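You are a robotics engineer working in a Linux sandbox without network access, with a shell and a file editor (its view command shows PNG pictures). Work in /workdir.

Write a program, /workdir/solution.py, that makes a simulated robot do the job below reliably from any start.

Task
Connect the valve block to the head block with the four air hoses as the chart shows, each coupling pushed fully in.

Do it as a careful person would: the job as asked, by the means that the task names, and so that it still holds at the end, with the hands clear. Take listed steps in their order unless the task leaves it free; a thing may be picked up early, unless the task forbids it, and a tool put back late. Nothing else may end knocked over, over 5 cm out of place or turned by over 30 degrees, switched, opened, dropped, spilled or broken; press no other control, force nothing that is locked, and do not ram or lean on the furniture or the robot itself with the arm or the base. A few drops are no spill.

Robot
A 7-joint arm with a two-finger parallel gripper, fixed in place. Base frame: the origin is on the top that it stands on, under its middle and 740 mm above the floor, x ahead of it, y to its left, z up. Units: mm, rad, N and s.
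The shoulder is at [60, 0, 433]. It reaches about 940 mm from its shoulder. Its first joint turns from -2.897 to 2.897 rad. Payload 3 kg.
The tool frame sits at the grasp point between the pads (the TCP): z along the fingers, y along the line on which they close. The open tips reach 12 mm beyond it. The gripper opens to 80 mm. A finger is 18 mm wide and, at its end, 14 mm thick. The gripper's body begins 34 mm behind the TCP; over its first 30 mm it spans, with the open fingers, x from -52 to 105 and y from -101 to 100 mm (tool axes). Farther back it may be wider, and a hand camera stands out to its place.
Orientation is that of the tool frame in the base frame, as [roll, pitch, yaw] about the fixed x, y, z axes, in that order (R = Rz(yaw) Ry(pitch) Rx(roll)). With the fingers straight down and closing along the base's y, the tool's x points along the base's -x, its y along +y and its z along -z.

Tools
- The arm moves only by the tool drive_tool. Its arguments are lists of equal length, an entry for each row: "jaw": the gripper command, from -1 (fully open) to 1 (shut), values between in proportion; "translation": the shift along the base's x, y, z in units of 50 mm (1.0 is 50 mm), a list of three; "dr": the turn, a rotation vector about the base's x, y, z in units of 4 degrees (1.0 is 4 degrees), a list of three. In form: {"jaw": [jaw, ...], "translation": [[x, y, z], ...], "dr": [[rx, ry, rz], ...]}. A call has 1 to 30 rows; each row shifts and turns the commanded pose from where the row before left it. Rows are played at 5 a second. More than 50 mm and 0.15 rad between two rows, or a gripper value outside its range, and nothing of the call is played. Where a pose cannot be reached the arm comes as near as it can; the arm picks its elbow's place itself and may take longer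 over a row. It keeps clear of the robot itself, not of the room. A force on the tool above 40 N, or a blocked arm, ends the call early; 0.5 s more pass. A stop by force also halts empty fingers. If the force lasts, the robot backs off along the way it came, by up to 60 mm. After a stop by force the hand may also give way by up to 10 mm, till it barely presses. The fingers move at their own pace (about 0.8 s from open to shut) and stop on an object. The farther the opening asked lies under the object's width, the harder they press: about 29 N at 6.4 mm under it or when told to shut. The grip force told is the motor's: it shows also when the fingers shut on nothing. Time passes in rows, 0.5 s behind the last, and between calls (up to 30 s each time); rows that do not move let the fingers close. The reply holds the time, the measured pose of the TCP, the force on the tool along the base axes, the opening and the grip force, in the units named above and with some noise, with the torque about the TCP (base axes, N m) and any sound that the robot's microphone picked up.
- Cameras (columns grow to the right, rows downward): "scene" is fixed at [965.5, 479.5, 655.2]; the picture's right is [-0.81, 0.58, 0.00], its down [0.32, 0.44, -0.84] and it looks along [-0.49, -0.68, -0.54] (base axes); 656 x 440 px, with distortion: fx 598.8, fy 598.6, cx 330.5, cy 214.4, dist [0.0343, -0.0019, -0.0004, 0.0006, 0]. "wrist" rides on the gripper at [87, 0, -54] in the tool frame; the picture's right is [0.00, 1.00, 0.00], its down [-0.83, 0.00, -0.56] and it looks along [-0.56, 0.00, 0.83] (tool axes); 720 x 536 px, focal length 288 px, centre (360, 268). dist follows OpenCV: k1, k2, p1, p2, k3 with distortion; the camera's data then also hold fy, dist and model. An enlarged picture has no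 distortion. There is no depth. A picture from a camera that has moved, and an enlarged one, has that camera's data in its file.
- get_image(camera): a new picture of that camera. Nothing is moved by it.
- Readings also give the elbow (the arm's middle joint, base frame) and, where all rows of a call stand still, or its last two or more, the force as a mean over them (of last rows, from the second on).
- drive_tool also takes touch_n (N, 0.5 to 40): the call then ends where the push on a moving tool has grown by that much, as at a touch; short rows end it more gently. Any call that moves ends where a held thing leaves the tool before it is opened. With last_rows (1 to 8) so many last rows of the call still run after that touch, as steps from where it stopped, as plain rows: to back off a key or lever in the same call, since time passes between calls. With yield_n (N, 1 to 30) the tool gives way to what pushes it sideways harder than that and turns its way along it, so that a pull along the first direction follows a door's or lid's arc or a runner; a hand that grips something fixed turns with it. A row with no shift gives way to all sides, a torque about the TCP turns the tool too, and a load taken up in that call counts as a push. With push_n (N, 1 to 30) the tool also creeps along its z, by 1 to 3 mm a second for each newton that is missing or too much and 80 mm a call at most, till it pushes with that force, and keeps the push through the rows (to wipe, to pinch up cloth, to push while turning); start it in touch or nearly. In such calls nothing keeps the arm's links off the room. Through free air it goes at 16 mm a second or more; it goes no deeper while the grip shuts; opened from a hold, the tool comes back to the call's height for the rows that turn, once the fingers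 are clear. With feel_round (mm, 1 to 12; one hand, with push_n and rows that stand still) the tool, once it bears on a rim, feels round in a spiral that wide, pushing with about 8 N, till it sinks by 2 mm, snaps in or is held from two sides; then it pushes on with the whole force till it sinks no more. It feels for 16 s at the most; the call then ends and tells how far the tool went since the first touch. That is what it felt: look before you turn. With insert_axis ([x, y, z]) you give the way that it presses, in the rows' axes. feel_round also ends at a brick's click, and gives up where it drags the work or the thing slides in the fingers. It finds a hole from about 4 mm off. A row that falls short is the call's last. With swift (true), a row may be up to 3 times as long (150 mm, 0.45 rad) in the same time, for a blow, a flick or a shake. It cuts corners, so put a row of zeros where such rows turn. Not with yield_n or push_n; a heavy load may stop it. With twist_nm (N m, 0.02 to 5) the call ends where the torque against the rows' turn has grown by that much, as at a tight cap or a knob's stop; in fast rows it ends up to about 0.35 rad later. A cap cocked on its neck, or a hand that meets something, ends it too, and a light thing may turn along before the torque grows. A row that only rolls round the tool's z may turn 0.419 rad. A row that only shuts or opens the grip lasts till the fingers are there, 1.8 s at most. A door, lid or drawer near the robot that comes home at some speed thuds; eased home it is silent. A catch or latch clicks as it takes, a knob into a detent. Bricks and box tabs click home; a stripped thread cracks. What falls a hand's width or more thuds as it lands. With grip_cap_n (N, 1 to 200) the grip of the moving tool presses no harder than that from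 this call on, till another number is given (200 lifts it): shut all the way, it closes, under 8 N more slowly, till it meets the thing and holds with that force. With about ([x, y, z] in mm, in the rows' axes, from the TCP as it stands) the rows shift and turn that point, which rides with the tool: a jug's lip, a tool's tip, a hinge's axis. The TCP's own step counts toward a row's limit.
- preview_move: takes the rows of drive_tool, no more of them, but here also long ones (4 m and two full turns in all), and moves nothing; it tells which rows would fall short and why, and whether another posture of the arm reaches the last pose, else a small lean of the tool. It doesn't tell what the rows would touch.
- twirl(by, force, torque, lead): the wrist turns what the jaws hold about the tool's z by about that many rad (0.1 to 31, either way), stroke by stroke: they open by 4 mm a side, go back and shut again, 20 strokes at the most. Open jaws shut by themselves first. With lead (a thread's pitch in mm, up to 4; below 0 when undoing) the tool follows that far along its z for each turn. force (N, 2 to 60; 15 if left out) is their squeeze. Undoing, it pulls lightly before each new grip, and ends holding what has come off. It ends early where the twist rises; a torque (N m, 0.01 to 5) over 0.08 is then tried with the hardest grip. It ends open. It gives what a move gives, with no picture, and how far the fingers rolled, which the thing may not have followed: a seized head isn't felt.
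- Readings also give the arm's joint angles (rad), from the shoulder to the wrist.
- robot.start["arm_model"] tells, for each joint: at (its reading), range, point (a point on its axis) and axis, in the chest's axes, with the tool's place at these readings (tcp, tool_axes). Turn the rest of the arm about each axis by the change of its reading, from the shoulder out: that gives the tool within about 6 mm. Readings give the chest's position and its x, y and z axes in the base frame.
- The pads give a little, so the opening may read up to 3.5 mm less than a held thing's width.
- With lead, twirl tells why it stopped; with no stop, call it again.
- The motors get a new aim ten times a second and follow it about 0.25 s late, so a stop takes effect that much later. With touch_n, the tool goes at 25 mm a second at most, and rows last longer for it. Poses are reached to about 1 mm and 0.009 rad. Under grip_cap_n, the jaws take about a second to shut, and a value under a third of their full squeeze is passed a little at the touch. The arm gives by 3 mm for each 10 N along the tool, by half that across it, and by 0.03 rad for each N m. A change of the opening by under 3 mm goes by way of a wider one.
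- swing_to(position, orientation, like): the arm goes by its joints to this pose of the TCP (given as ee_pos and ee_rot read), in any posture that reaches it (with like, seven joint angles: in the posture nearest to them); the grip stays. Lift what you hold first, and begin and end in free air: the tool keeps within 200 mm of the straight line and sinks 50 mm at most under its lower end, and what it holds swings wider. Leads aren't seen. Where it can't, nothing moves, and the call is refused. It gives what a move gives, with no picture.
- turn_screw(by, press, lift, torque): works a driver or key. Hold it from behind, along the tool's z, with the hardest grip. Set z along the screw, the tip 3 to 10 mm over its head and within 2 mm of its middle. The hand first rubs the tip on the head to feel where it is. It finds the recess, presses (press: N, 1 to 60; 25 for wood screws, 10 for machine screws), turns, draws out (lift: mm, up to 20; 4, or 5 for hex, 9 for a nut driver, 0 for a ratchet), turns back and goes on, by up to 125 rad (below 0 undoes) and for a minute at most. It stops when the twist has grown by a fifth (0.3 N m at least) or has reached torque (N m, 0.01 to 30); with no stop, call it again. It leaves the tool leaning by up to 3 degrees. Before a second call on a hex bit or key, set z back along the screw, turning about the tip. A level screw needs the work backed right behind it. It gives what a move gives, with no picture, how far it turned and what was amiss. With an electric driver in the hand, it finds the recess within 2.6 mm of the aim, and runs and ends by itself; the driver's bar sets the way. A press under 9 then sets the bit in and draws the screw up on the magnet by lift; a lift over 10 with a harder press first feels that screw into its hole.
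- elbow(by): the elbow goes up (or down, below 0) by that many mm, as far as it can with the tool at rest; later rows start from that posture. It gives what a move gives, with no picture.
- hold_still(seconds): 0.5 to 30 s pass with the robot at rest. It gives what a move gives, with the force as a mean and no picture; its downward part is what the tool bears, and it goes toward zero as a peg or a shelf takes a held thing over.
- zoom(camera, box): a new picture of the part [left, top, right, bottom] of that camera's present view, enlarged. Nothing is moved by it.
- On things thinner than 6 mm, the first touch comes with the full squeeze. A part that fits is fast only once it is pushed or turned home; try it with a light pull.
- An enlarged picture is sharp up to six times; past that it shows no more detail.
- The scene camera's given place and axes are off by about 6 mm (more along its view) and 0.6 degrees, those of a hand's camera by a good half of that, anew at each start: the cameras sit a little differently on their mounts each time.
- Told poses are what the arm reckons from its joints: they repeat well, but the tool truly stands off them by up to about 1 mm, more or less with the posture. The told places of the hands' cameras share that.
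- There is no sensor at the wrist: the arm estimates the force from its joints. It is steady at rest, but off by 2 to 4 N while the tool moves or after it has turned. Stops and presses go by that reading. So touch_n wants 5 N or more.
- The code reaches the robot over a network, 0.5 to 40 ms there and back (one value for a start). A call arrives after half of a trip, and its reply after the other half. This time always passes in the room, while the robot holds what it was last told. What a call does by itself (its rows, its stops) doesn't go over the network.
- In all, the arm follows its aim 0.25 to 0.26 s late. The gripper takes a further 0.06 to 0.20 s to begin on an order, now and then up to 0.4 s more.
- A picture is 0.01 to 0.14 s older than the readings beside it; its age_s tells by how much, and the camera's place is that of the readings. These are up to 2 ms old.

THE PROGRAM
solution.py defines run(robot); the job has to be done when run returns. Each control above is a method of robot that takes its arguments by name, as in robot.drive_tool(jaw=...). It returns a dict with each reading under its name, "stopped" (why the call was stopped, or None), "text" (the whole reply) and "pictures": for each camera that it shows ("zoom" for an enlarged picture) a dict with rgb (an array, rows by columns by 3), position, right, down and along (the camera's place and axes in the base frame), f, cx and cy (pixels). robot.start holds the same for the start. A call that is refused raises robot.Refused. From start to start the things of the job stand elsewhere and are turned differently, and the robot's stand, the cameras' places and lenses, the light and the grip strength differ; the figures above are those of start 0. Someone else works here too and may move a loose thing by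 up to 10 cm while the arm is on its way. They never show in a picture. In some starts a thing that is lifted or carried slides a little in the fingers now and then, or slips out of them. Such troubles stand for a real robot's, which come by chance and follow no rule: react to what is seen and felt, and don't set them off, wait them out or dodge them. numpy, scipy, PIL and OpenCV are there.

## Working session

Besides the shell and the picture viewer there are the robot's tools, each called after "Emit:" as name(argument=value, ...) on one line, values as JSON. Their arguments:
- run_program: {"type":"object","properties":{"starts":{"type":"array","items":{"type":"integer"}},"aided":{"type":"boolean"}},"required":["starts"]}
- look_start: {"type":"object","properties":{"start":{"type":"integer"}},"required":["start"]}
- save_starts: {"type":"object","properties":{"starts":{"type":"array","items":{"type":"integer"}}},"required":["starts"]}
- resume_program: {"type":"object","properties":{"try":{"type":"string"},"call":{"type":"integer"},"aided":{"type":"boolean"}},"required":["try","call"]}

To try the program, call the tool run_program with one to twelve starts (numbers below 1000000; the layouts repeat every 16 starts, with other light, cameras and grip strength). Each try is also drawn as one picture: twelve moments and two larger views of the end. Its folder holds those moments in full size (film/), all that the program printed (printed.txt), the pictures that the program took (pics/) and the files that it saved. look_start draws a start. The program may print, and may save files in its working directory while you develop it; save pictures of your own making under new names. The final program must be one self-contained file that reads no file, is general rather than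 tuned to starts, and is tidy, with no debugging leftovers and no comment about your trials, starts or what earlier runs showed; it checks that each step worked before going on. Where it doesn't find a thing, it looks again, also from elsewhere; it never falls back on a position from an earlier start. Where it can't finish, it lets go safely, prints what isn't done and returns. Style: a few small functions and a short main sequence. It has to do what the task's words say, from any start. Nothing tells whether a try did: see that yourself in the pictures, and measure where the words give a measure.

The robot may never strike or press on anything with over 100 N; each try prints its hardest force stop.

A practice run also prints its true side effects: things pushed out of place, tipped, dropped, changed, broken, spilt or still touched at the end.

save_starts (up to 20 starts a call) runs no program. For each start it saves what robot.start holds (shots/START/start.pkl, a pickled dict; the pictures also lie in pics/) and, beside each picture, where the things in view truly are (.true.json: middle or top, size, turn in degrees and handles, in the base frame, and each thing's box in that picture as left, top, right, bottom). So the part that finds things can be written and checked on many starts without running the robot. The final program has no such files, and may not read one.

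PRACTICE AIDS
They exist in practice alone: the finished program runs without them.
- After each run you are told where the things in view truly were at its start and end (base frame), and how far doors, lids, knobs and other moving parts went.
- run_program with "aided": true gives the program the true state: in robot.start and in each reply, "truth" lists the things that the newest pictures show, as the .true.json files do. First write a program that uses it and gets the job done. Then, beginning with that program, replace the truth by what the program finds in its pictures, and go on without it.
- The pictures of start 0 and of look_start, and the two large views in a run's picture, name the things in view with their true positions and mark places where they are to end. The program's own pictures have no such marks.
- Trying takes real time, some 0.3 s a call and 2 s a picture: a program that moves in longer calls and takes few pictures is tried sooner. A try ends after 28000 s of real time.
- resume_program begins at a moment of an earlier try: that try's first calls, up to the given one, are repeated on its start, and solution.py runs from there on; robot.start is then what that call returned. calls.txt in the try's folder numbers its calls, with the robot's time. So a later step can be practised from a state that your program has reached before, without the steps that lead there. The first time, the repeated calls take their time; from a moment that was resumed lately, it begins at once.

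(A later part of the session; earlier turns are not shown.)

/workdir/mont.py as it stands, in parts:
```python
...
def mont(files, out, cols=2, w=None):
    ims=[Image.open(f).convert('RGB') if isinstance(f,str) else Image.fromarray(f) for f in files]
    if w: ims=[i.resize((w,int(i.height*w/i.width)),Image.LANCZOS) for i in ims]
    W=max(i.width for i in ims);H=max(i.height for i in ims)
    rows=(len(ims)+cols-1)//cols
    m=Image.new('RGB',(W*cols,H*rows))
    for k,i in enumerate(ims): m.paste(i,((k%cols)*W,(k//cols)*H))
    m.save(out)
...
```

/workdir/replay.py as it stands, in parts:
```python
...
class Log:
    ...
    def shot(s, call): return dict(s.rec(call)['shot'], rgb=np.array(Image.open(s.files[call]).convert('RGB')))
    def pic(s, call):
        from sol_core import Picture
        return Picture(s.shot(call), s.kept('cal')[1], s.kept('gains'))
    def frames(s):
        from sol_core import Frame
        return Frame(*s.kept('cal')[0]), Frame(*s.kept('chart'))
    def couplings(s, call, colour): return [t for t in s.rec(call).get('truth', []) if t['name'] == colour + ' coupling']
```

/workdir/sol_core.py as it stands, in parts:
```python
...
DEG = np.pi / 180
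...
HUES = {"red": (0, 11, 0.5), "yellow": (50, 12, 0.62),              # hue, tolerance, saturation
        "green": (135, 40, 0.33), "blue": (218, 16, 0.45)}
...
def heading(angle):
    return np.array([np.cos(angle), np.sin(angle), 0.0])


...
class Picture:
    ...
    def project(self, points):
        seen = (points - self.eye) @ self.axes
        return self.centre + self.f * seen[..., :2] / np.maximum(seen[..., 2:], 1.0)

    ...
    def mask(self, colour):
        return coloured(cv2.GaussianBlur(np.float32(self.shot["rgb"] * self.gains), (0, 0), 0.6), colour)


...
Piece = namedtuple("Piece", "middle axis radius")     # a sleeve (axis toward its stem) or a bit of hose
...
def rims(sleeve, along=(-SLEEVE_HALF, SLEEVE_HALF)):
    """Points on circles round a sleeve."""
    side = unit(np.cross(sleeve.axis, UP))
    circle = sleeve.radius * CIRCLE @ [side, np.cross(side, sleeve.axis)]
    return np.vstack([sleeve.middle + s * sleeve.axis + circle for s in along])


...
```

View /workdir/v/m.png

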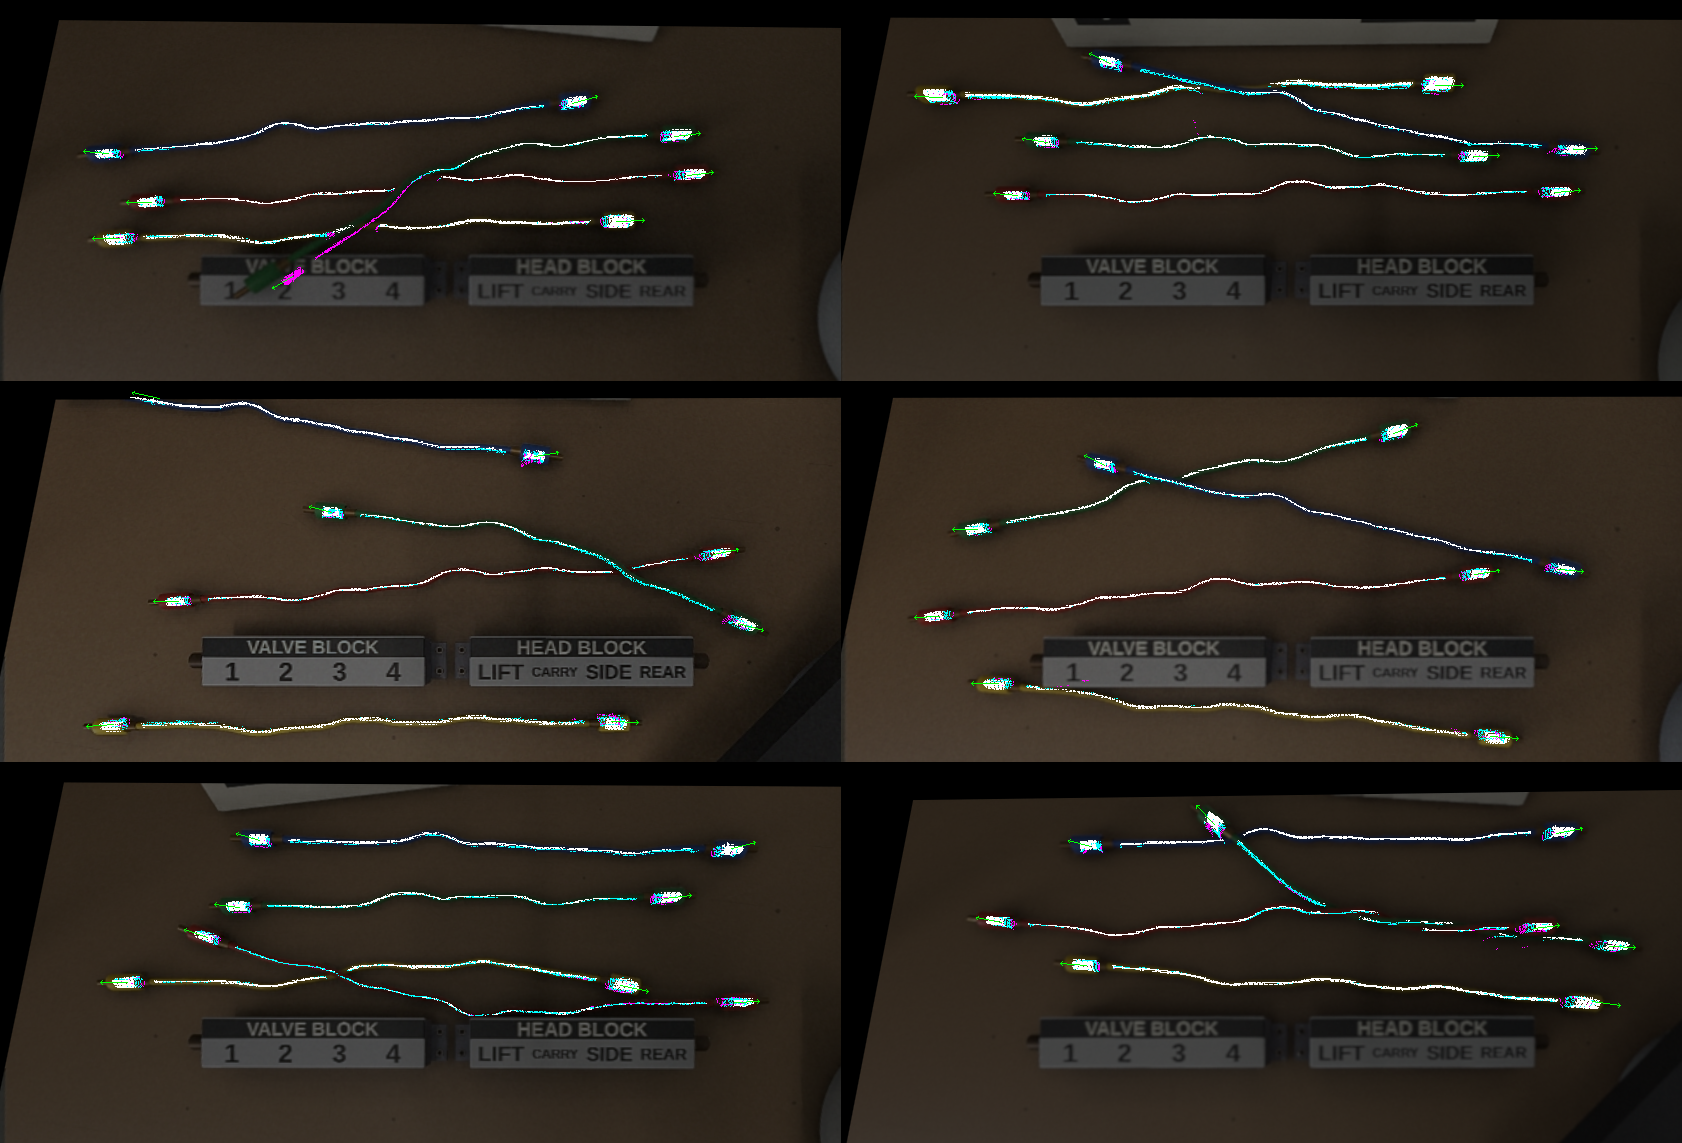

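```bash
cd /workdir && ls . src runs && cat src/a_base.py src/b_arm.py
```

```text
.:
geo.py
kin.py
lib0.py
lib1.py
mont.py
pics
replay.py
runs
shots
snaps.py
sol_core.py
solution.py
src
start0
t_blocks.py
t_blocks2.py
t_cal.py
t_cal2.py
t_hoses.py
v

runs:
002_start4
003_start0
004_start0
005_start0
005_start13
005_start3
006_start13
007_start0
008_start11
008_start14
008_start15
008_start4
008_start6
008_start7
008_start9

src:
a_base.py
b_arm.py
c_survey.py
d_hoses.py
dev.py
x_surveyonly.py
"""Connect the valve block to the head block with four air hoses, as the chart shows.

The hand camera finds the blocks and the chart, reads the chart and locates the
couplings. Each coupling is picked up by its sleeve, measured in the fingers, pushed
into its port and tried with a light pull. Lengths are in mm, in the base frame.
"""
from collections import namedtuple
from itertools import product

import cv2
import numpy as np
from scipy.optimize import least_squares, linear_sum_assignment
from scipy.spatial import cKDTree
from scipy.spatial.transform import Rotation

DEG = np.pi / 180
UP = np.array([0.0, 0.0, 1.0])
SHOULDER = np.array([60.0, 0.0, 0.0])

BLOCK_TOP, BLOCK_FACE, PORT_HEIGHT = 46.0, 22.0, 26.0
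PORTS = (192.0, 144.0, 96.0, 48.0, -48.0, -96.0, -144.0, -192.0)   # along the row of blocks
CHART_SLOPE, CHART_ROWS = 62 * DEG, (201.5, 149.0, 96.5, 44.0)
CHART_NAMES = ((-163.5, 24.5), (133.0, 54.0))                       # middle, half width
SLEEVE_RADIUS, SLEEVE_HALF, STEM, HOSE_RADIUS = 8.0, 14.0, 14.0, 3.0
HUES = {"red": (0, 11, 0.5), "yellow": (50, 12, 0.62),              # hue, tolerance, saturation
        "green": (135, 40, 0.33), "blue": (218, 16, 0.45)}


class Setback(Exception):
    """A step did not work out."""


# ---------------------------------------------------------------- geometry

def unit(v):
    return v / np.linalg.norm(v, axis=-1, keepdims=True)


def heading(angle):
    return np.array([np.cos(angle), np.sin(angle), 0.0])


def bearing(v):
    return np.arctan2(v[1], v[0])


def attitude(yaw, pitch=0.0):
    """Tool axes with the fingers down and the camera toward yaw; pitch leans the hand back."""
    return Rotation.from_euler("ZXY", [yaw, np.pi, pitch]).as_matrix()


def raster(half_width, half_height, step):
    return np.meshgrid(*[np.arange(-round(h / step), round(h / step) + 1) * step
                         for h in (half_width, half_height)])


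class Frame:
    """Where a thing stands on the table: u runs along it, n out of its front."""

    def __init__(self, x, y, angle):
        self.origin, self.angle = np.array([x, y, 0.0]), angle
        self.u, self.n = heading(angle), heading(angle + 90 * DEG)

    def at(self, u, n, z):
        return self.origin + u * self.u + n * self.n + z * UP

    def local(self, points):
        return (points - self.origin) @ np.array([self.u, self.n, UP]).T


def port_place(blocks, port):
    return blocks.at(PORTS[port], BLOCK_FACE, PORT_HEIGHT)


def chart_face(chart, right, up):
    """A point on the chart's leaning face, and the face's right and down directions."""
    rise = np.sin(CHART_SLOPE) * UP - np.cos(CHART_SLOPE) * chart.n
    return chart.origin - right * chart.u + up * rise, -chart.u, -rise


class Picture:
    """A picture of the hand camera, corrected for the camera's mount and colour cast."""

    def __init__(self, shot, mount, gains):
        told = np.array([shot["right"], shot["down"], shot["along"]]).T
        self.shot, self.f, self.centre = shot, shot["f"], np.array([shot["cx"], shot["cy"]])
        self.eye = shot["position"] + told @ mount[:3]
        self.axes = told @ Rotation.from_rotvec(mount[3:]).as_matrix()
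        self.gains = gains

    def project(self, points):
        seen = (points - self.eye) @ self.axes
        return self.centre + self.f * seen[..., :2] / np.maximum(seen[..., 2:], 1.0)

    def rays(self, pixels):
        return unit(((pixels - self.centre) / self.f) @ self.axes[:, :2].T + self.axes[:, 2])

    def pixel_size(self, point):
        return (point - self.eye) @ self.axes[:, 2] / self.f

    def flat(self, middle, right, down, half_width, half_height, step):
        """The head-on view of a rectangle in space."""
        x, y = raster(half_width, half_height, step)
        where = self.project(middle + x[..., None] * right + y[..., None] * down)
        view = cv2.remap(self.shot["rgb"], np.float32(where), None, cv2.INTER_LINEAR)
        return np.float32(view * self.gains)

    def mask(self, colour):
        return coloured(cv2.GaussianBlur(np.float32(self.shot["rgb"] * self.gains), (0, 0), 0.6), colour)


def coloured(rgb, colour):
    hue, tolerance, saturation = HUES[colour]
    h, s, v = cv2.split(cv2.cvtColor(rgb, cv2.COLOR_RGB2HSV))
    return np.uint8((abs((h - hue + 180) % 360 - 180) < tolerance) & (s > saturation) & (s * v > 14))


# ---------------------------------------------------------------- the arm

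def unwound(position, axes):
    """A pose as position, lean and yaw, with the yaw inside the range of the wrist."""
    lean = Rotation.align_vectors(axes[:, 2], -UP)[0]
    lowest = bearing(position - SHOULDER) + 55 * DEG
    yaw = lowest + (bearing(lean.inv().apply(axes[:, 0])) - lowest) % (2 * np.pi)
    return np.r_[position, lean.as_rotvec(), yaw]


def rows_along(poses, step, turn):
    """The rows of drive_tool that lead through these poses."""
    rows = []
    for start, end in zip(poses, poses[1:]):
        a, b = unwound(*start), unwound(*end)
        count = int(max(np.linalg.norm((b - a)[:3]) / step, np.linalg.norm((b - a)[3:]) / turn)) + 1
        way = np.linspace(a, b, count + 1)
        turns = Rotation.from_rotvec(way[:, 3:6]) * Rotation.from_rotvec(way[:, 6:] * UP)
        rows += list(np.c_[np.diff(way[:, :3], axis=0) / 50,
                           (turns[1:] * turns[:-1].inv()).as_rotvec() / (4 * DEG)])
    return np.array(rows)


class Arm:
    """The robot with its commanded pose, its last readings and its camera's corrections."""

    def __init__(self, robot):
        self.robot, self.reply, self.opening = robot, robot.start, 80.0
        self.aim = self.pose()
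        self.mount, self.gains = np.zeros(6), np.ones(3)

    def pose(self):
        return np.array(self.reply["ee_pos"]), Rotation.from_euler("xyz", self.reply["ee_rot"]).as_matrix()

    def force(self):
        return np.array(self.reply.get("mean force", self.reply["force"]))

    def arguments(self, rows):
        return dict(jaw=[1 - self.opening / 40] * len(rows),
                    translation=rows[:, :3].tolist(), dr=rows[:, 3:].tolist())

    def reaches(self, *poses):
        rows = rows_along([self.aim, *poses], 150, 0.6)
        return "fall short" not in self.robot.preview_move(**self.arguments(rows[:30]))["text"]

    def move(self, *poses, step=40.0, rest=0, **options):
        """Go through the poses; False if the arm was stopped or fell short."""
        rows = np.vstack([rows_along([self.aim, *poses], step, 0.13), np.zeros((rest, 6))])
        for first in range(0, len(rows), 30):
            self.reply = self.robot.drive_tool(**self.arguments(rows[first:first + 30]), **options)
            if self.reply["stopped"] or "out of reach" in self.reply["text"]:
                self.aim = self.pose()
                return False
        self.aim = poses[-1]
        return True

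    def go(self, *poses, **options):
        if not self.move(*poses, **options):
            raise Setback(self.reply["stopped"] or "a pose is out of reach")

    def shift(self, by, **options):
        return self.move((self.aim[0] + by, self.aim[1]), **options)

    def grip(self, opening):
        self.opening = opening
        self.move(self.aim)
        return self.reply["grip_width"]

    def picture(self):
        return Picture(self.robot.get_image(camera="wrist")["pictures"]["wrist"], self.mount, self.gains)
```

```bash
cd /workdir && cat src/c_survey.py src/d_hoses.py src/dev.py src/x_surveyonly.py
```

```text
# ---------------------------------------------------------------- blocks and chart

def best_match(picture, pattern, feature, step, rectangles):
    """Score, place and rectangle index of the pattern's best match on any of the rectangles."""
    found = []
    for index, (middle, right, down, *size) in enumerate(rectangles):
        view = feature(picture.flat(middle, right, down, *size, step))
        scores = cv2.matchTemplate(view, np.float32(pattern), cv2.TM_CCOEFF_NORMED)
        _, score, _, spot = cv2.minMaxLoc(np.where(scores < 0.999, scores, 0))
        x, y = (spot - (np.array(scores.shape[::-1]) - 1) / 2) * step
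        found.append((score, middle + x * right + y * down, index))
    return max(found, key=lambda match: match[0])


def whiteness(rgb):
    return rgb.min(axis=2)


def warmth(rgb):
    return (rgb[..., 0] - rgb[..., 2]) / (rgb.sum(axis=2) + 60)


def match_blocks(picture, around, reach, angles, step):
    """Score and frame of the best match for the two blocks' white and black top labels."""
    u, n = raster(240, 32, step)
    label = (abs(abs(u) - 120) < 100) & (abs(n) < BLOCK_FACE)
    pattern = np.dstack([np.where(label, np.where(n > -6, 130, 65), 60), np.where(label, 0, 50)])
    planes = [(around + BLOCK_TOP * UP, heading(a), heading(a + 90 * DEG), 240 + reach, 32 + reach)
              for a in angles]
    score, place, index = best_match(picture, pattern, lambda rgb: np.dstack([whiteness(rgb), 300 * warmth(rgb)]),
                                     step, planes)
    return score, Frame(*place[:2], angles[index])


def view_from(arm, frame, place, yaw, pitch):
    """A picture with the tool at this place and yaw (degrees) in the frame."""
    arm.go((frame.at(*place), attitude(frame.angle + yaw * DEG, pitch * DEG)), rest=1)
    return arm.picture()


def find_blocks(arm):
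    """Sweep the table from high up; confirm each likely match from straight above it."""
    arm.shift((420 - arm.aim[0][2]) * UP)
    for angle in np.array([15, 50, -20, 85, -55]) * DEG:
        station = Frame(*(SHOULDER + 420 * heading(angle))[:2], angle)
        picture = view_from(arm, station, (0, 0, 450), 270, 30)
        _, guess = match_blocks(picture, station.origin, 420, np.arange(0, 360, 3) * DEG, 4)
        if 250 < np.linalg.norm(guess.origin - SHOULDER) < 620:
            picture = view_from(arm, guess, (0, 30, 340), 270, 25)
            score, blocks = match_blocks(picture, guess.origin, 40, guess.angle + np.arange(-5, 5.1, 0.5) * DEG, 2)
            if score > 0.6:
                return blocks
    raise Setback("the blocks were not found")


def spot_ports(picture, blocks, reach):
    """The pixel of each port whose ring this picture shows."""
    radius = np.hypot(*raster(13, 13, 0.25))
    ring = cv2.GaussianBlur(np.float32((radius > 6) & (radius < 10.5)), (0, 0), 2)
    for port in range(len(PORTS)):
        place = port_place(blocks, port)
        if unit(picture.eye - place) @ blocks.n > 0.25:
            score, place, _ = best_match(picture, ring, warmth, 0.25, [(place, blocks.u, UP, 13 + reach, 13 + reach)])
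            if score > 0.8:
                yield port, picture.project(place)


def fit_ports(shots, blocks):
    """The blocks' frame and the camera's mount that explain the ports in all these shots."""
    def errors(x):
        frame, pictures = Frame(*x[:3]), [Picture(shot, x[3:], 1) for shot in shots]
        misses = [(pictures[i].project(port_place(frame, port)) - pixel) / 0.7 for i, port, pixel in seen]
        return np.r_[np.ravel(misses), x[3:6] / 4, x[6:] / 0.007]

    x = np.r_[blocks.origin[:2], blocks.angle, np.zeros(6)]
    for reach in (20, 4):
        seen = [(i, *spot) for i, shot in enumerate(shots)
                for spot in spot_ports(Picture(shot, x[3:], 1), Frame(*x[:3]), reach)]
        x = least_squares(errors, x, loss="soft_l1", x_scale="jac").x
    if len(seen) < 14 or np.median(abs(errors(x))) > 1.5:
        raise Setback("the ports were not found")
    return Frame(*x[:3]), x[3:]


def measure_blocks(arm, blocks):
    """Look at the ports from all sides: that fixes their places and the camera's corrections."""
    views = (((0, 170, 110), 270, 55), ((50, 120, 120), 350, 0), ((-30, 120, 120), 170, 0),
             ((120, 70, 120), 100, 0), ((-40, 70, 120), 100, 0))
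    pictures = [view_from(arm, blocks, *view) for view in views]
    blocks, arm.mount = fit_ports([picture.shot for picture in pictures], blocks)
    return blocks


def match_chart(picture, blocks):
    """Score and frame of the best match for the chart's table, behind the blocks."""
    def search(frames, reach, step):
        x, y = raster(200, 110, step)
        off_row = np.min([abs(122 - y - row) for row in CHART_ROWS], axis=0)
        in_name = np.any([abs(x - middle) < half for middle, half in CHART_NAMES], axis=0)
        pattern = off_row > np.where(in_name, 19, np.where(abs(x) < 150, 5, -1))
        score, place, index = best_match(picture, pattern, whiteness, step,
                                         [(*chart_face(frame, 0, 122), 200 + reach, 110) for frame in frames])
        frame = frames[index]
        return score, Frame(*frame.at(frame.local(place)[0], 0, 0)[:2], frame.angle)

    def around(frame, offsets, turns):
        return [Frame(*frame.at(0, n, 0)[:2], frame.angle + turn * DEG) for n in offsets for turn in turns]

    _, chart = search(around(blocks, range(-420, -90, 10), range(-24, 25, 4)), 300, 5)
    return search(around(chart, range(-10, 11, 2), range(-4, 5)), 12, 2.5)


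def lettering(ink):
    """The light lettering in a grey patch, cut to its outline and scaled to one size."""
    strokes = cv2.threshold(np.uint8(cv2.normalize(ink, None, 0, 255, cv2.NORM_MINMAX)), 0, 1, cv2.THRESH_OTSU)[1]
    x, y, w, h = cv2.boundingRect(cv2.medianBlur(strokes, 3))
    sized = cv2.resize(ink[y:y + h + 1, x:x + w + 1], (64, 24), interpolation=cv2.INTER_AREA)
    sized = cv2.GaussianBlur(sized, (0, 0), 1.2)
    return unit((sized - sized.mean()).ravel())


def port_labels(picture, blocks):
    """The lettering over each port; what a hose covers counts as blank."""
    labels = []
    for u in PORTS:
        rgb = picture.flat(blocks.at(u, 8, BLOCK_TOP), -blocks.u, blocks.n, 23, 11, 0.4)
        covered = cv2.dilate(sum(coloured(rgb, colour) for colour in HUES), np.ones((9, 9))) > 0
        ink = cv2.morphologyEx(rgb.mean(axis=2), cv2.MORPH_BLACKHAT, np.ones((15, 15)))
        labels.append(lettering(np.where(covered, 0, ink)))
    return np.array(labels)


def read_chart(picture, chart, labels):
    """The two ports of each hose colour: the chart's names are matched to the ports' labels."""
    names = np.array([lettering(whiteness(picture.flat(*chart_face(chart, x, row), half - 4, 16, 0.6)))
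                      for row in CHART_ROWS for x, half in CHART_NAMES])
    likeness = names @ labels.T
    ports = linear_sum_assignment(likeness, maximize=True)[1]
    bars = [picture.flat(*chart_face(chart, -30, row), 90, 4, 1) for row in CHART_ROWS]
    colours = [max(HUES, key=lambda colour: coloured(bar, colour).sum()) for bar in bars]
    plan = {colour: sorted(pair) for colour, pair in zip(colours, ports.reshape(-1, 2).tolist())}
    sound = len(plan) == len(HUES) and all(PORTS[a] > 0 > PORTS[b] for a, b in plan.values())
    return plan if sound and np.median(likeness[range(len(ports)), ports]) > 0.6 else None


def study_chart(arm, blocks):
    """Where the chart stands and what it says. The labels' white sets the colour balance."""
    for u in (30, 130, -20):
        picture = view_from(arm, blocks, (u, 30, 190), 270, 25)
        white = np.median(picture.flat(blocks.at(0, 8, BLOCK_TOP), blocks.u, blocks.n, 210, 11, 1), axis=(0, 1))
        picture.gains = arm.gains = white.mean() / white
        labels = port_labels(picture, blocks)
        picture = view_from(arm, blocks, (u, 80, 260), 270, 70)
        score, chart = match_chart(picture, blocks)
        plan = read_chart(picture, chart, labels) if score > 0.55 else None
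        if plan:
            return chart, plan
    raise Setback("the chart could not be read")


# ---------------------------------------------------------------- hoses and couplings

Piece = namedtuple("Piece", "middle axis radius")     # a sleeve (axis toward its stem) or a bit of hose
Hose = namedtuple("Hose", "line sleeves")             # points along the hose, and its couplings
CIRCLE = np.array([heading(angle)[:2] for angle in np.arange(0, 360, 10) * DEG])


def axis_at(yaw, rise):
    return np.cos(rise) * heading(yaw) + np.sin(rise) * UP


def rims(sleeve, along=(-SLEEVE_HALF, SLEEVE_HALF)):
    """Points on circles round a sleeve."""
    side = unit(np.cross(sleeve.axis, UP))
    circle = sleeve.radius * CIRCLE @ [side, np.cross(side, sleeve.axis)]
    return np.vstack([sleeve.middle + s * sleeve.axis + circle for s in along])


def outline(pixels):
    """How far the pixels reach in each direction."""
    return (pixels @ CIRCLE.T).max(axis=0)


def disc(radius):
    return cv2.getStructuringElement(cv2.MORPH_ELLIPSE, (2 * int(radius) + 1,) * 2)


def seen_outline(picture, mask, sleeve, slack):
    """The outline of the patch of colour where the sleeve is expected, if there is one."""
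    size, expected = picture.pixel_size(sleeve.middle), np.zeros_like(mask)
    cv2.fillConvexPoly(expected, cv2.convexHull(np.int32(picture.project(rims(sleeve)).round())), 1)
    thick = cv2.distanceTransform(mask, cv2.DIST_L2, 5) * size > 4.5
    core = thick & (cv2.distanceTransform(1 - expected, cv2.DIST_L2, 5) * size < slack)
    patch = mask & (cv2.distanceTransform(np.uint8(~core), cv2.DIST_L2, 5) * size < 11)
    if core.any() and patch.sum() > 0.4 * expected.sum():
        return outline(np.argwhere(patch)[:, ::-1])
    return None


def fit_sleeve(pictures, masks, sleeve_at, spread, slack):
    """The sleeve whose outlines fit the pictures, and the misfit in mm in the last of them.

    sleeve_at turns a vector of deviations, each about as large as spread, into a sleeve.
    """
    def misses(x, picture, seen):
        return outline(picture.project(rims(sleeve_at(x)))) - seen

    def errors(x):
        return np.r_[np.ravel([misses(x, *view) for view in views]), x / spread]

    x = np.zeros(len(spread))
    views = [(p, seen_outline(p, mask, sleeve_at(x), slack)) for p, mask in zip(pictures, masks)]
    views = [(p, seen) for p, seen in views if seen is not None]
    if not views:
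        return sleeve_at(x), np.inf
    x = least_squares(errors, x, loss="soft_l1", x_scale=spread).x
    last = views[-1][0]
    misfit = abs(misses(x, *views[-1])).mean() * last.pixel_size(sleeve_at(x).middle)
    return sleeve_at(x), misfit if last is pictures[-1] else np.inf


def fit_loose_sleeve(pictures, masks, guess):
    def sleeve_at(x):
        return Piece(guess.middle + x[:3], axis_at(bearing(guess.axis) + x[3], x[4]), SLEEVE_RADIUS)

    return fit_sleeve(pictures, masks, sleeve_at, np.array([5, 5, 5, 0.4, 0.1]), 5)


def lift_pixels(picture, pixels, others, images):
    """For each pixel the point on its ray that the other views' images support best, and that support."""
    heights, rays = np.arange(HOSE_RADIUS, 110, 1.5), picture.rays(pixels)[:, None]
    points = picture.eye + rays * ((heights - picture.eye[2]) / rays[..., 2])[..., None]
    support = sum(cv2.remap(image, np.float32(other.project(points)), None, cv2.INTER_LINEAR)
                  for other, image in zip(others, images) if other is not picture) - 0.002 * heights
    return points[range(len(pixels)), support.argmax(axis=1)], support.max(axis=1)


def find_hose(pictures, colour, is_open_space):
    """A hose's centre line and sleeves, from several pictures taken from above."""
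    masks = [picture.mask(colour) for picture in pictures]
    thin, thick = ([cv2.GaussianBlur(np.float32(mask), (0, 0), blur / p.pixel_size(p.eye * [1, 1, 0]))
                    for p, mask in zip(pictures, masks)] for blur in (2.0, 7.0))
    line, bulges = [np.zeros((0, 3))], []
    for picture, fine, coarse in zip(pictures, thin, thick):
        ridge = np.argwhere((fine > 0.5) & (fine > 0.96 * cv2.dilate(fine, None)))[:20000, ::-1]
        peaks = np.argwhere((coarse > 0.5) & (coarse == cv2.dilate(coarse, disc(7))))[:20000, ::-1]
        if len(ridge):
            points, support = lift_pixels(picture, ridge, pictures, thin)
            line.append(points[(support > 0.5) & is_open_space(points)])
        if len(peaks):
            points, support = lift_pixels(picture, peaks, pictures, thick)
            bulges += [(s, p) for s, p, fair in zip(support, points, is_open_space(points)) if s > 0.45 and fair]
    line, sleeves = np.vstack(line), []
    for _, middle in sorted(bulges, key=lambda bulge: -bulge[0]):
        tail = line[abs(np.linalg.norm(line - middle, axis=1) - 34) < 10]
        if len(tail) and all(np.linalg.norm(middle - sleeve.middle) > 15 for sleeve in sleeves):
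            away = middle - np.median(tail, axis=0)
            if np.linalg.norm(away) > 22:
                sleeves.append(fit_loose_sleeve(pictures, masks, Piece(middle, unit(away), SLEEVE_RADIUS))[0])
    return Hose(line, sleeves[:2])




# ---- development wrapper
import pickle as _pickle, time as _time
_LOG = []
_init = Picture.__init__
def _wrap_robot(robot):
    class R:
        start, Refused = robot.start, robot.Refused
        calls = 0
        truth = robot.start.get('truth')
        def __getattr__(s, name):
            def f(**kw):
                r = getattr(robot, name)(**kw); R.calls += 1
                if r.get('pictures'):
                    R.truth = r.get('truth')
                    for p in r['pictures'].values(): p['call'] = R.calls
                rec = {k: v for k, v in r.items() if k != 'pictures'}
                if r.get('pictures'): rec['shot'] = {k: v for k, v in list(r['pictures'].values())[0].items() if k != 'rgb'}
                _LOG.append((R.calls, name, kw, rec))
                extra = [x for x in r['text'].split('\n') if not x.startswith(('time', 'ee_', 'force', 'wrist_t', 'grip_', 'joint', 'elbow:', 'chest', 'mean force', 'taken', 'every row')) and 'times; it has' not in x]
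                if extra: print(f'   [{R.calls} {name}]', '; '.join(extra).replace('; the commanded pose now lies on the row\'s line, as far along as the tool got', '')[:170])
                return r
            return f
    return R()
_run = run
def run(robot):
    global ROBOT
    ROBOT = _wrap_robot(robot)
    try:
        _run(ROBOT)
    finally:
        _pickle.dump(_LOG, open('log.pkl', 'wb'))
def _trace(name, fmt):
    f = globals()[name]
    def g(*a, **k):
        r = f(*a, **k); s = fmt(r, *a, **k)
        if s: print(f'[{ROBOT.calls}] {name}:', s)
        return r
    globals()[name] = g
def _fr(f): return f'{f.origin[:2].round(1)} {f.angle / DEG:.2f}'
def _keep(key, val): _LOG.append((ROBOT.calls, key, None, val)); return ''
_trace('match_blocks', lambda r, *a: f'{r[0]:.2f} {_fr(r[1])}')
_trace('match_chart', lambda r, *a: f'{r[0]:.2f} {_fr(r[1])}' + _keep('chart', (*r[1].origin[:2], r[1].angle)) + _keep('gains', a[0].gains))
_trace('fit_ports', lambda r, *a: f'{_fr(r[0])} {r[1][:3].round(1)} {(r[1][3:] / DEG).round(2)}' + _keep('cal', ((*r[0].origin[:2], r[0].angle), r[1])))
_trace('read_chart', lambda r, *a: str(r))
def run(robot):
    arm = Arm(robot)
    blocks = measure_blocks(arm, find_blocks(arm))
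    chart, plan = study_chart(arm, blocks)
    for place in ((-30, 50, 300), (50, -40, 300), (150, 50, 300)):
        view_from(arm, blocks, place, 270, 25)
```

```bash
cd /workdir && cat replay.py t_hoses.py mont.py snaps.py kin.py; sed -n 1,200p lib1.py
```

```text
import pickle, glob, numpy as np
from PIL import Image
class Log:
    def __init__(s, run):
        s.dir = f'/workdir/runs/{run}'; s.log = pickle.load(open(s.dir + '/log.pkl', 'rb'))
        files = sorted(f for f in glob.glob(s.dir + '/pics/*.png') if '/000_' not in f)
        s.shots = [(c, r) for c, n, k, r in s.log if k is not None and 'shot' in r]
        files = files[len(files) - len(s.shots):]
        s.files = dict(zip([c for c, r in s.shots], files)); s.calls = [c for c, r in s.shots]
    def kept(s, key, all=False):
        v = [(c, r) for c, n, k, r in s.log if n == key]
        return v if all else v[-1][1]
    def rec(s, call): return dict(s.shots)[call]
    def shot(s, call): return dict(s.rec(call)['shot'], rgb=np.array(Image.open(s.files[call]).convert('RGB')))
    def pic(s, call):
        from sol_core import Picture
        return Picture(s.shot(call), s.kept('cal')[1], s.kept('gains'))
    def frames(s):
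        from sol_core import Frame
        return Frame(*s.kept('cal')[0]), Frame(*s.kept('chart'))
    def couplings(s, call, colour): return [t for t in s.rec(call).get('truth', []) if t['name'] == colour + ' coupling']
from sol_core import *
from replay import Log
from mont import mont
import time
ims=[]
for st in (4,6,7,9,11,14,15):
    L=Log(f'008_start{st}'); b,c=L.frames(); ps=[L.pic(k) for k in L.calls[-3:]]
    def ok(p):
        q=c.local(p); return ((abs(q[:,0])>215)|(q[:,1]>-5))&(abs(b.local(p)[:,0]-40)<480)
    im=np.uint8(ps[0].flat(b.at(30,-90,4),-b.u,b.n,420,190,1).clip(0,255))//2
    t=time.time();out=[]
    for col in HUES:
        h=find_hose(ps,col,ok)
        for p in h.line:
            q=b.local(p); x,y=int(420-(q[0]-30)),int(q[1]+280)
            if 0<=x<840 and 0<=y<380: im[y,x]=(255,255,255) if q[2]<7 else (0,255,255) if q[2]<14 else (255,0,255)
        for s in h.sleeves:
            q=b.local(np.array([s.middle,s.middle+28*s.axis]))
            cv2.arrowedLine(im,*[(int(450-a[0]),int(a[1]+280)) for a in q],(0,255,0),1)
            cen=s.middle+2*s.axis
            T=min(L.couplings(L.calls[-1],col),key=lambda t:np.linalg.norm(cen-t['centre']))
            out.append(f"{col[0]}{(cen-T['centre']).round(1)}{(bearing(s.axis)/DEG-T['yaw'])%180-90:.0f},{np.arcsin(s.axis[2])/DEG:.0f}/{T['tilt']-90}")
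    print(st,L.kept('gains').round(2),round(time.time()-t,1),len(out),' '.join(out).replace('  ',' ').replace('[ ','['))
    ims.append(im)
mont(ims[:2]+ims[3:],'v/m.png',2)
import sys, numpy as np
from PIL import Image
def mont(files, out, cols=2, w=None):
    ims=[Image.open(f).convert('RGB') if isinstance(f,str) else Image.fromarray(f) for f in files]
    if w: ims=[i.resize((w,int(i.height*w/i.width)),Image.LANCZOS) for i in ims]
    W=max(i.width for i in ims);H=max(i.height for i in ims)
    rows=(len(ims)+cols-1)//cols
    m=Image.new('RGB',(W*cols,H*rows))
    for k,i in enumerate(ims): m.paste(i,((k%cols)*W,(k//cols)*H))
    m.save(out)
if __name__=='__main__':
    mont(sys.argv[3:],'v/m.png',int(sys.argv[1]),int(sys.argv[2]) or None)
import sys, pickle
from mont import mont
def get(run, i):
    r = pickle.load(open(f'runs/{run}/snap{int(i):02d}.pkl', 'rb')); p = list(r['pictures'].values())[0]; p['ee'] = r.get('ee'); p['truth'] = r.get('truth'); return p
if __name__ == '__main__':
    ims = []
    for a in sys.argv[3:]:
        if 'start' in a: run = a
        else: ims.append(get(run, a)['rgb'])
    mont(ims, 'v/m.png', int(sys.argv[1]), int(sys.argv[2]) or None)
import numpy as np, pickle
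from scipy.spatial.transform import Rotation as Rot
from scipy.optimize import least_squares
m=pickle.load(open('/workdir/shots/0/start.pkl','rb'))['arm_model']
AT=np.array(m['at']);PT=np.array(m['point'])+[0,0,433];AX=np.array(m['axis']);AX/=np.linalg.norm(AX,axis=1)[:,None];RG=np.array(m['range'])
def fk(q):
    R=np.eye(3);t=np.zeros(3);pts=[];ax=[]
    for i in range(7):
        p=R@PT[i]+t;a=R@AX[i];pts.append(p);ax.append(a)
        Q=Rot.from_rotvec(a*(q[i]-AT[i])).as_matrix()
        R=Q@R;t=Q@(t-p)+p
    return R@(np.array(m['tcp'])+[0,0,433])+t,R@np.array(m['tool_axes']).T,np.array(pts),np.array(ax)
def ik(p,R,q0=None,w3=0.5):
    if q0 is None:
        b=np.arctan2(p[1],p[0]-60);psi=(np.arctan2(R[1,0],R[0,0])-b-0.785)%(2*np.pi)+0.785
        q0=np.clip([b,0.5,0,2.4,0,0.2,np.pi-psi],RG[:,0]+.01,RG[:,1]-.01)
    def f(q):
        x,Q,_,_=fk(q);return np.r_[x-p,200*Rot.from_matrix(Q@R.T).as_rotvec(),w3*q[2]]
    s=least_squares(f,q0,bounds=(RG[:,0],RG[:,1]),max_nfev=60)
    return s.x,np.linalg.norm(s.fun[:6])
import numpy as np, pickle, cv2
from scipy.spatial.transform import Rotation as Rot
D = np.radians
UP = np.array([0, 0, 1.0])
def heading(a): return np.array([np.cos(a), np.sin(a), 0.0])
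def attitude(yaw, pitch=0.0, roll=0.0):
    return Rot.from_euler('ZXY', [yaw, np.pi + roll, pitch]).as_matrix()

class Arm:
    def __init__(self, robot):
        self.r = robot; self.last = robot.start; self.jaw = -1.0; self.n = 0
        self.aim = self.pos, self.rot
    @property
    def pos(self): return np.array(self.last['ee_pos'], float)
    @property
    def rot(self): return Rot.from_euler('xyz', self.last['ee_rot']).as_matrix()
    @staticmethod
    def split(p, R):
        lean = Rot.align_vectors(R[:, 2], -UP)[0]
        x = lean.inv().apply(R[:, 0])
        low = np.arctan2(p[1], p[0] - 60) + D(45)
        return np.r_[p, lean.as_rotvec(), low + (np.arctan2(x[1], x[0]) - low) % (2 * np.pi)]
    def rows(self, poses, step, turn):
        out = []
        for (p0, R0), (p1, R1) in zip([self.aim] + poses, poses):
            a, b = self.split(p0, R0), self.split(p1, R1)
            n = int(max(1, np.ceil(np.linalg.norm(b[:3] - a[:3]) / step), np.ceil(np.linalg.norm(b[3:] - a[3:]) / turn)))
            s = np.linspace(a, b, n + 1)
            R = Rot.from_rotvec(s[:, 3:6]) * Rot.from_euler('z', s[:, 6])
            out += list(np.c_[np.diff(s[:, :3], axis=0) / 50, (R[1:] * R[:-1].inv()).as_rotvec(degrees=True) / 4])
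        return np.array(out)
    def args(self, c): return dict(jaw=[self.jaw] * len(c), translation=c[:, :3].tolist(), dr=c[:, 3:].tolist())
    def preview(self, poses): return self.r.preview_move(**self.args(self.rows(poses, 200, 0.5)))['text']
    def move(self, p=None, R=None, jaw=None, step=40, turn=0.13, still=0, show=True, **kw):
        p = self.aim[0] if p is None else np.array(p, float)
        R = self.aim[1] if R is None else R
        if jaw is not None: self.jaw = jaw
        rows = np.vstack([self.rows([(p, R)], step, turn), np.zeros((still, 6))])
        self.aim = p, R
        for i in range(0, len(rows), 30):
            self.last = self.r.drive_tool(**self.args(rows[i:i + 30]), **kw)
            if self.last['stopped'] or 'out of reach' in self.last['text']:
                self.aim = self.pos, self.rot
                break
        if show: self.show(p)
        return self.last
    def show(self, p=None):
        l = self.last
        extra = [x for x in l['text'].split('\n') if not x.startswith(('time', 'ee_', 'force', 'wrist_t', 'grip_', 'joint', 'elbow', 'chest', 'mean force'))]
        print(l['time'], 'want', None if p is None else np.round(p, 1), 'got', l['ee_pos'], 'F', l.get('mean force', l['force']), 'w', l['grip_width'], 'q3', l['joint angles'][2], *extra)
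    def snap(self, cam='wrist', box=None):
        r = self.r.get_image(camera=cam) if box is None else self.r.zoom(camera=cam, box=box)
        r['ee'] = self.pos, self.rot
        pickle.dump(r, open(f'snap{self.n:02d}.pkl', 'wb')); self.n += 1
        return r
    def scene_at(self, p, half=80):
        s = self.r.start['pictures']['scene']; d = np.array(p) - s['position']
        u = s['cx'] + s['f'] * (d @ s['right']) / (d @ s['along']); v = s['cy'] + s['f'] * (d @ s['down']) / (d @ s['along'])
        u = np.clip(u, half, 656 - half); v = np.clip(v, half * .67, 440 - half * .67)
        return self.snap('scene', [int(u - half), int(v - half * .67), int(u + half), int(v + half * .67)])
LAY = {736: (430, -90, 0), 826: (485, -92, 0), 848: (478, -78, 0), 590: (298, 390, 45), 779: (462, -50, 0), 872: (470, 4, 0), 754: (482, -78, 0), 819: (486, -26, 0),
       817: (472, -77, 0), 600: (362, 240, 45), 745: (470, -94, 0), 833: (470, -104, 0), 810: (474, -38, 0), 758: (386, -98, 0), 724: (470, -98, 0), 657: (356, 240, 45)}
def layout(robot):
    xs = [t['centre'][0] for t in robot.start['truth'] if t['name'] == 'red coupling']
    x, y, a = LAY[min(LAY, key=lambda k: abs(k - max(xs)))]
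    return np.array([x, y, 0.]), D(a)
```

```bash
cd /workdir && cat src/a_base.py src/b_arm.py src/c_survey.py src/d_hoses.py > sol_core.py && python3 t_hoses.py && cat > t_crop.py <<'E'
from sol_core import *
from replay import Log
from mont import mont
ims=[]
for st in (4,7,11):
    L=Log(f'008_start{st}'); b,c=L.frames(); ps=[L.pic(k) for k in L.calls[-3:]]
    for col in HUES:
        T=L.couplings(L.calls[-1],col)[0]
        p=min(ps,key=lambda p:np.linalg.norm(p.eye-T['centre']))
        x,y=p.project(np.array(T['centre'])).round().astype(int)
        r=24;k=8
        crop=p.shot['rgb'][y-r:y+r,x-r:x+r]; m=p.mask(col)[y-r:y+r,x-r:x+r]
        if crop.shape[:2]!=(2*r,2*r): continue
        im=cv2.resize(crop,None,fx=k,fy=k,interpolation=cv2.INTER_NEAREST)
        cs,_=cv2.findContours(cv2.resize(m,None,fx=k,fy=k,interpolation=cv2.INTER_NEAREST),cv2.RETR_LIST,cv2.CHAIN_APPROX_NONE)
        cv2.drawContours(im,cs,-1,(255,255,255),1)
        ax=heading(T['yaw']*DEG)
        q=(p.project(rims(Piece(np.array(T['centre']),ax,8)))-[x-r,y-r]+.5)*k
        cv2.polylines(im,[cv2.convexHull(np.int32(q))],True,(255,0,255),1)
        ims.append(im)
mont(ims,'v/m2.png',4,300)
print(T)
E
python3 t_crop.py
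```

```text
4 [0.96 1.   1.04] 1.6 8 r[-1.2 -0.1 2.1]3,-20/0 r[0.4 0.4 -0.4]-2,-26/0 y[-2.8 0.4 -0.3]0,5/0 y[1.8 -0.7 -1.5]-0,-16/0 g[-1.8 1.  1.3]5,-17/0 g[0.1 -0.2 -2. ]-9,-34/11 b[-1.5 0.  0.4]9,-23/0 b[1.6 -1.1 -1.2]-10,-29/0
6 [0.94 1.01 1.06] 4.0 8 r[-1.4 -0.5 0.3]4,-22/0 r[1. -0.6 2.3]-4,-29/0 y[1. 0.9 1.7]-1,3/0 y[0.6 0. 1.9]-1,-5/0 g[-1.1 -0.3 -0.1]5,-18/0 g[0.5 0.1 1.7]-8,-29/0 b[1.4 -0.7 1. ]-13,-32/-3 b[-4. -1.3 -5.5]10,-28/0
7 [0.98 1.01 1.02] 0.6 8 r[1.7 1.1 0. ]-5,-21/0 r[0.3 0.3 2.9]5,-23/0 y[-2.4 0.7 0.4]-3,-11/0 y[2. -0.3 -0.3]3,-17/0 g[-0.3 1.  2.1]7,-20/0 g[1.  1. -2.5]-9,-40/0 b[-0.1 0.7 1.8]9,-22/0 b[1.5 1.1 -0.1]-13,-28/0
9 [0.96 1.01 1.04] 0.6 8 r[-0.8 -1.3 1.9]2,-20/0 r[0.9 0.8 -0.2]-2,-25/0 y[-0.2 -0.9 2.9]-3,-13/0 y[2.4 1.5 -2.7]4,-18/0 g[0.6 0.6 -0.6]-11,-34/0 g[-1.1 -0.4 1.8]9,-21/-2 b[-0.8 -0.2 -0.6]17,-29/0 b[-66.9 -53.8 -5. ]-5,0/0
11 [0.98 1.01 1.01] 0.6 8 r[-0.6 -0.4 1.7]3,-21/0 r[1.  0. -0.1]-4,-26/0 y[0.3 -0.6 -0. ]2,8/0 y[2. -1.2 -0.8]5,-19/0 g[-0.8 0.4 1.2]9,-23/0 g[1.3 -0. -1.4]-11,-27/0 b[1. -0.5 -0.1]-11,-34/-3 b[1.2 0.9 2.6]11,-25/0
14 [0.96 0.99 1.05] 1.7 8 r[-1.7 -0.1 0.5]1,-29/1 r[-3.4 1.2 2.1]-1,-24/4 y[-2.2 2.4 3.3]-1,-3/0 y[-0.1 -0.5 -1.1]-1,-12/0 g[-3.  1.2 1.9]6,-19/0 g[-1.6 0. -0.2]-8,-28/0 b[-0.8 -0.3 -2. ]-16,-30/0 b[-9.9 -2.4 -8.1]14,-28/0
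15 [0.98 1.02 1.  ] 1.0 8 r[-0.4 -1.2 0.7]2,-22/-1 r[0.2 0.4 2.8]-5,-26/0 y[-8.4 -9.5 -17.9]-3,10/0 y[0.3 0.7 2.7]-1,-16/0 g[1.9 0.7 -0.1]-1,-22/-3 g[0.3 0.8 0.9]12,-17/3 b[1.2 1.5 0.3]-18,-33/0 b[0.2 -0.2 -0.2]9,-21/0
{'name': 'blue coupling', 'centre': [667.0, -283.0, 8.0], 'size': [16.0, 16.0, 52.0], 'yaw': 75.0, 'tilt': 87, 'foot_top_z': [-2.0, 19.0]}
```

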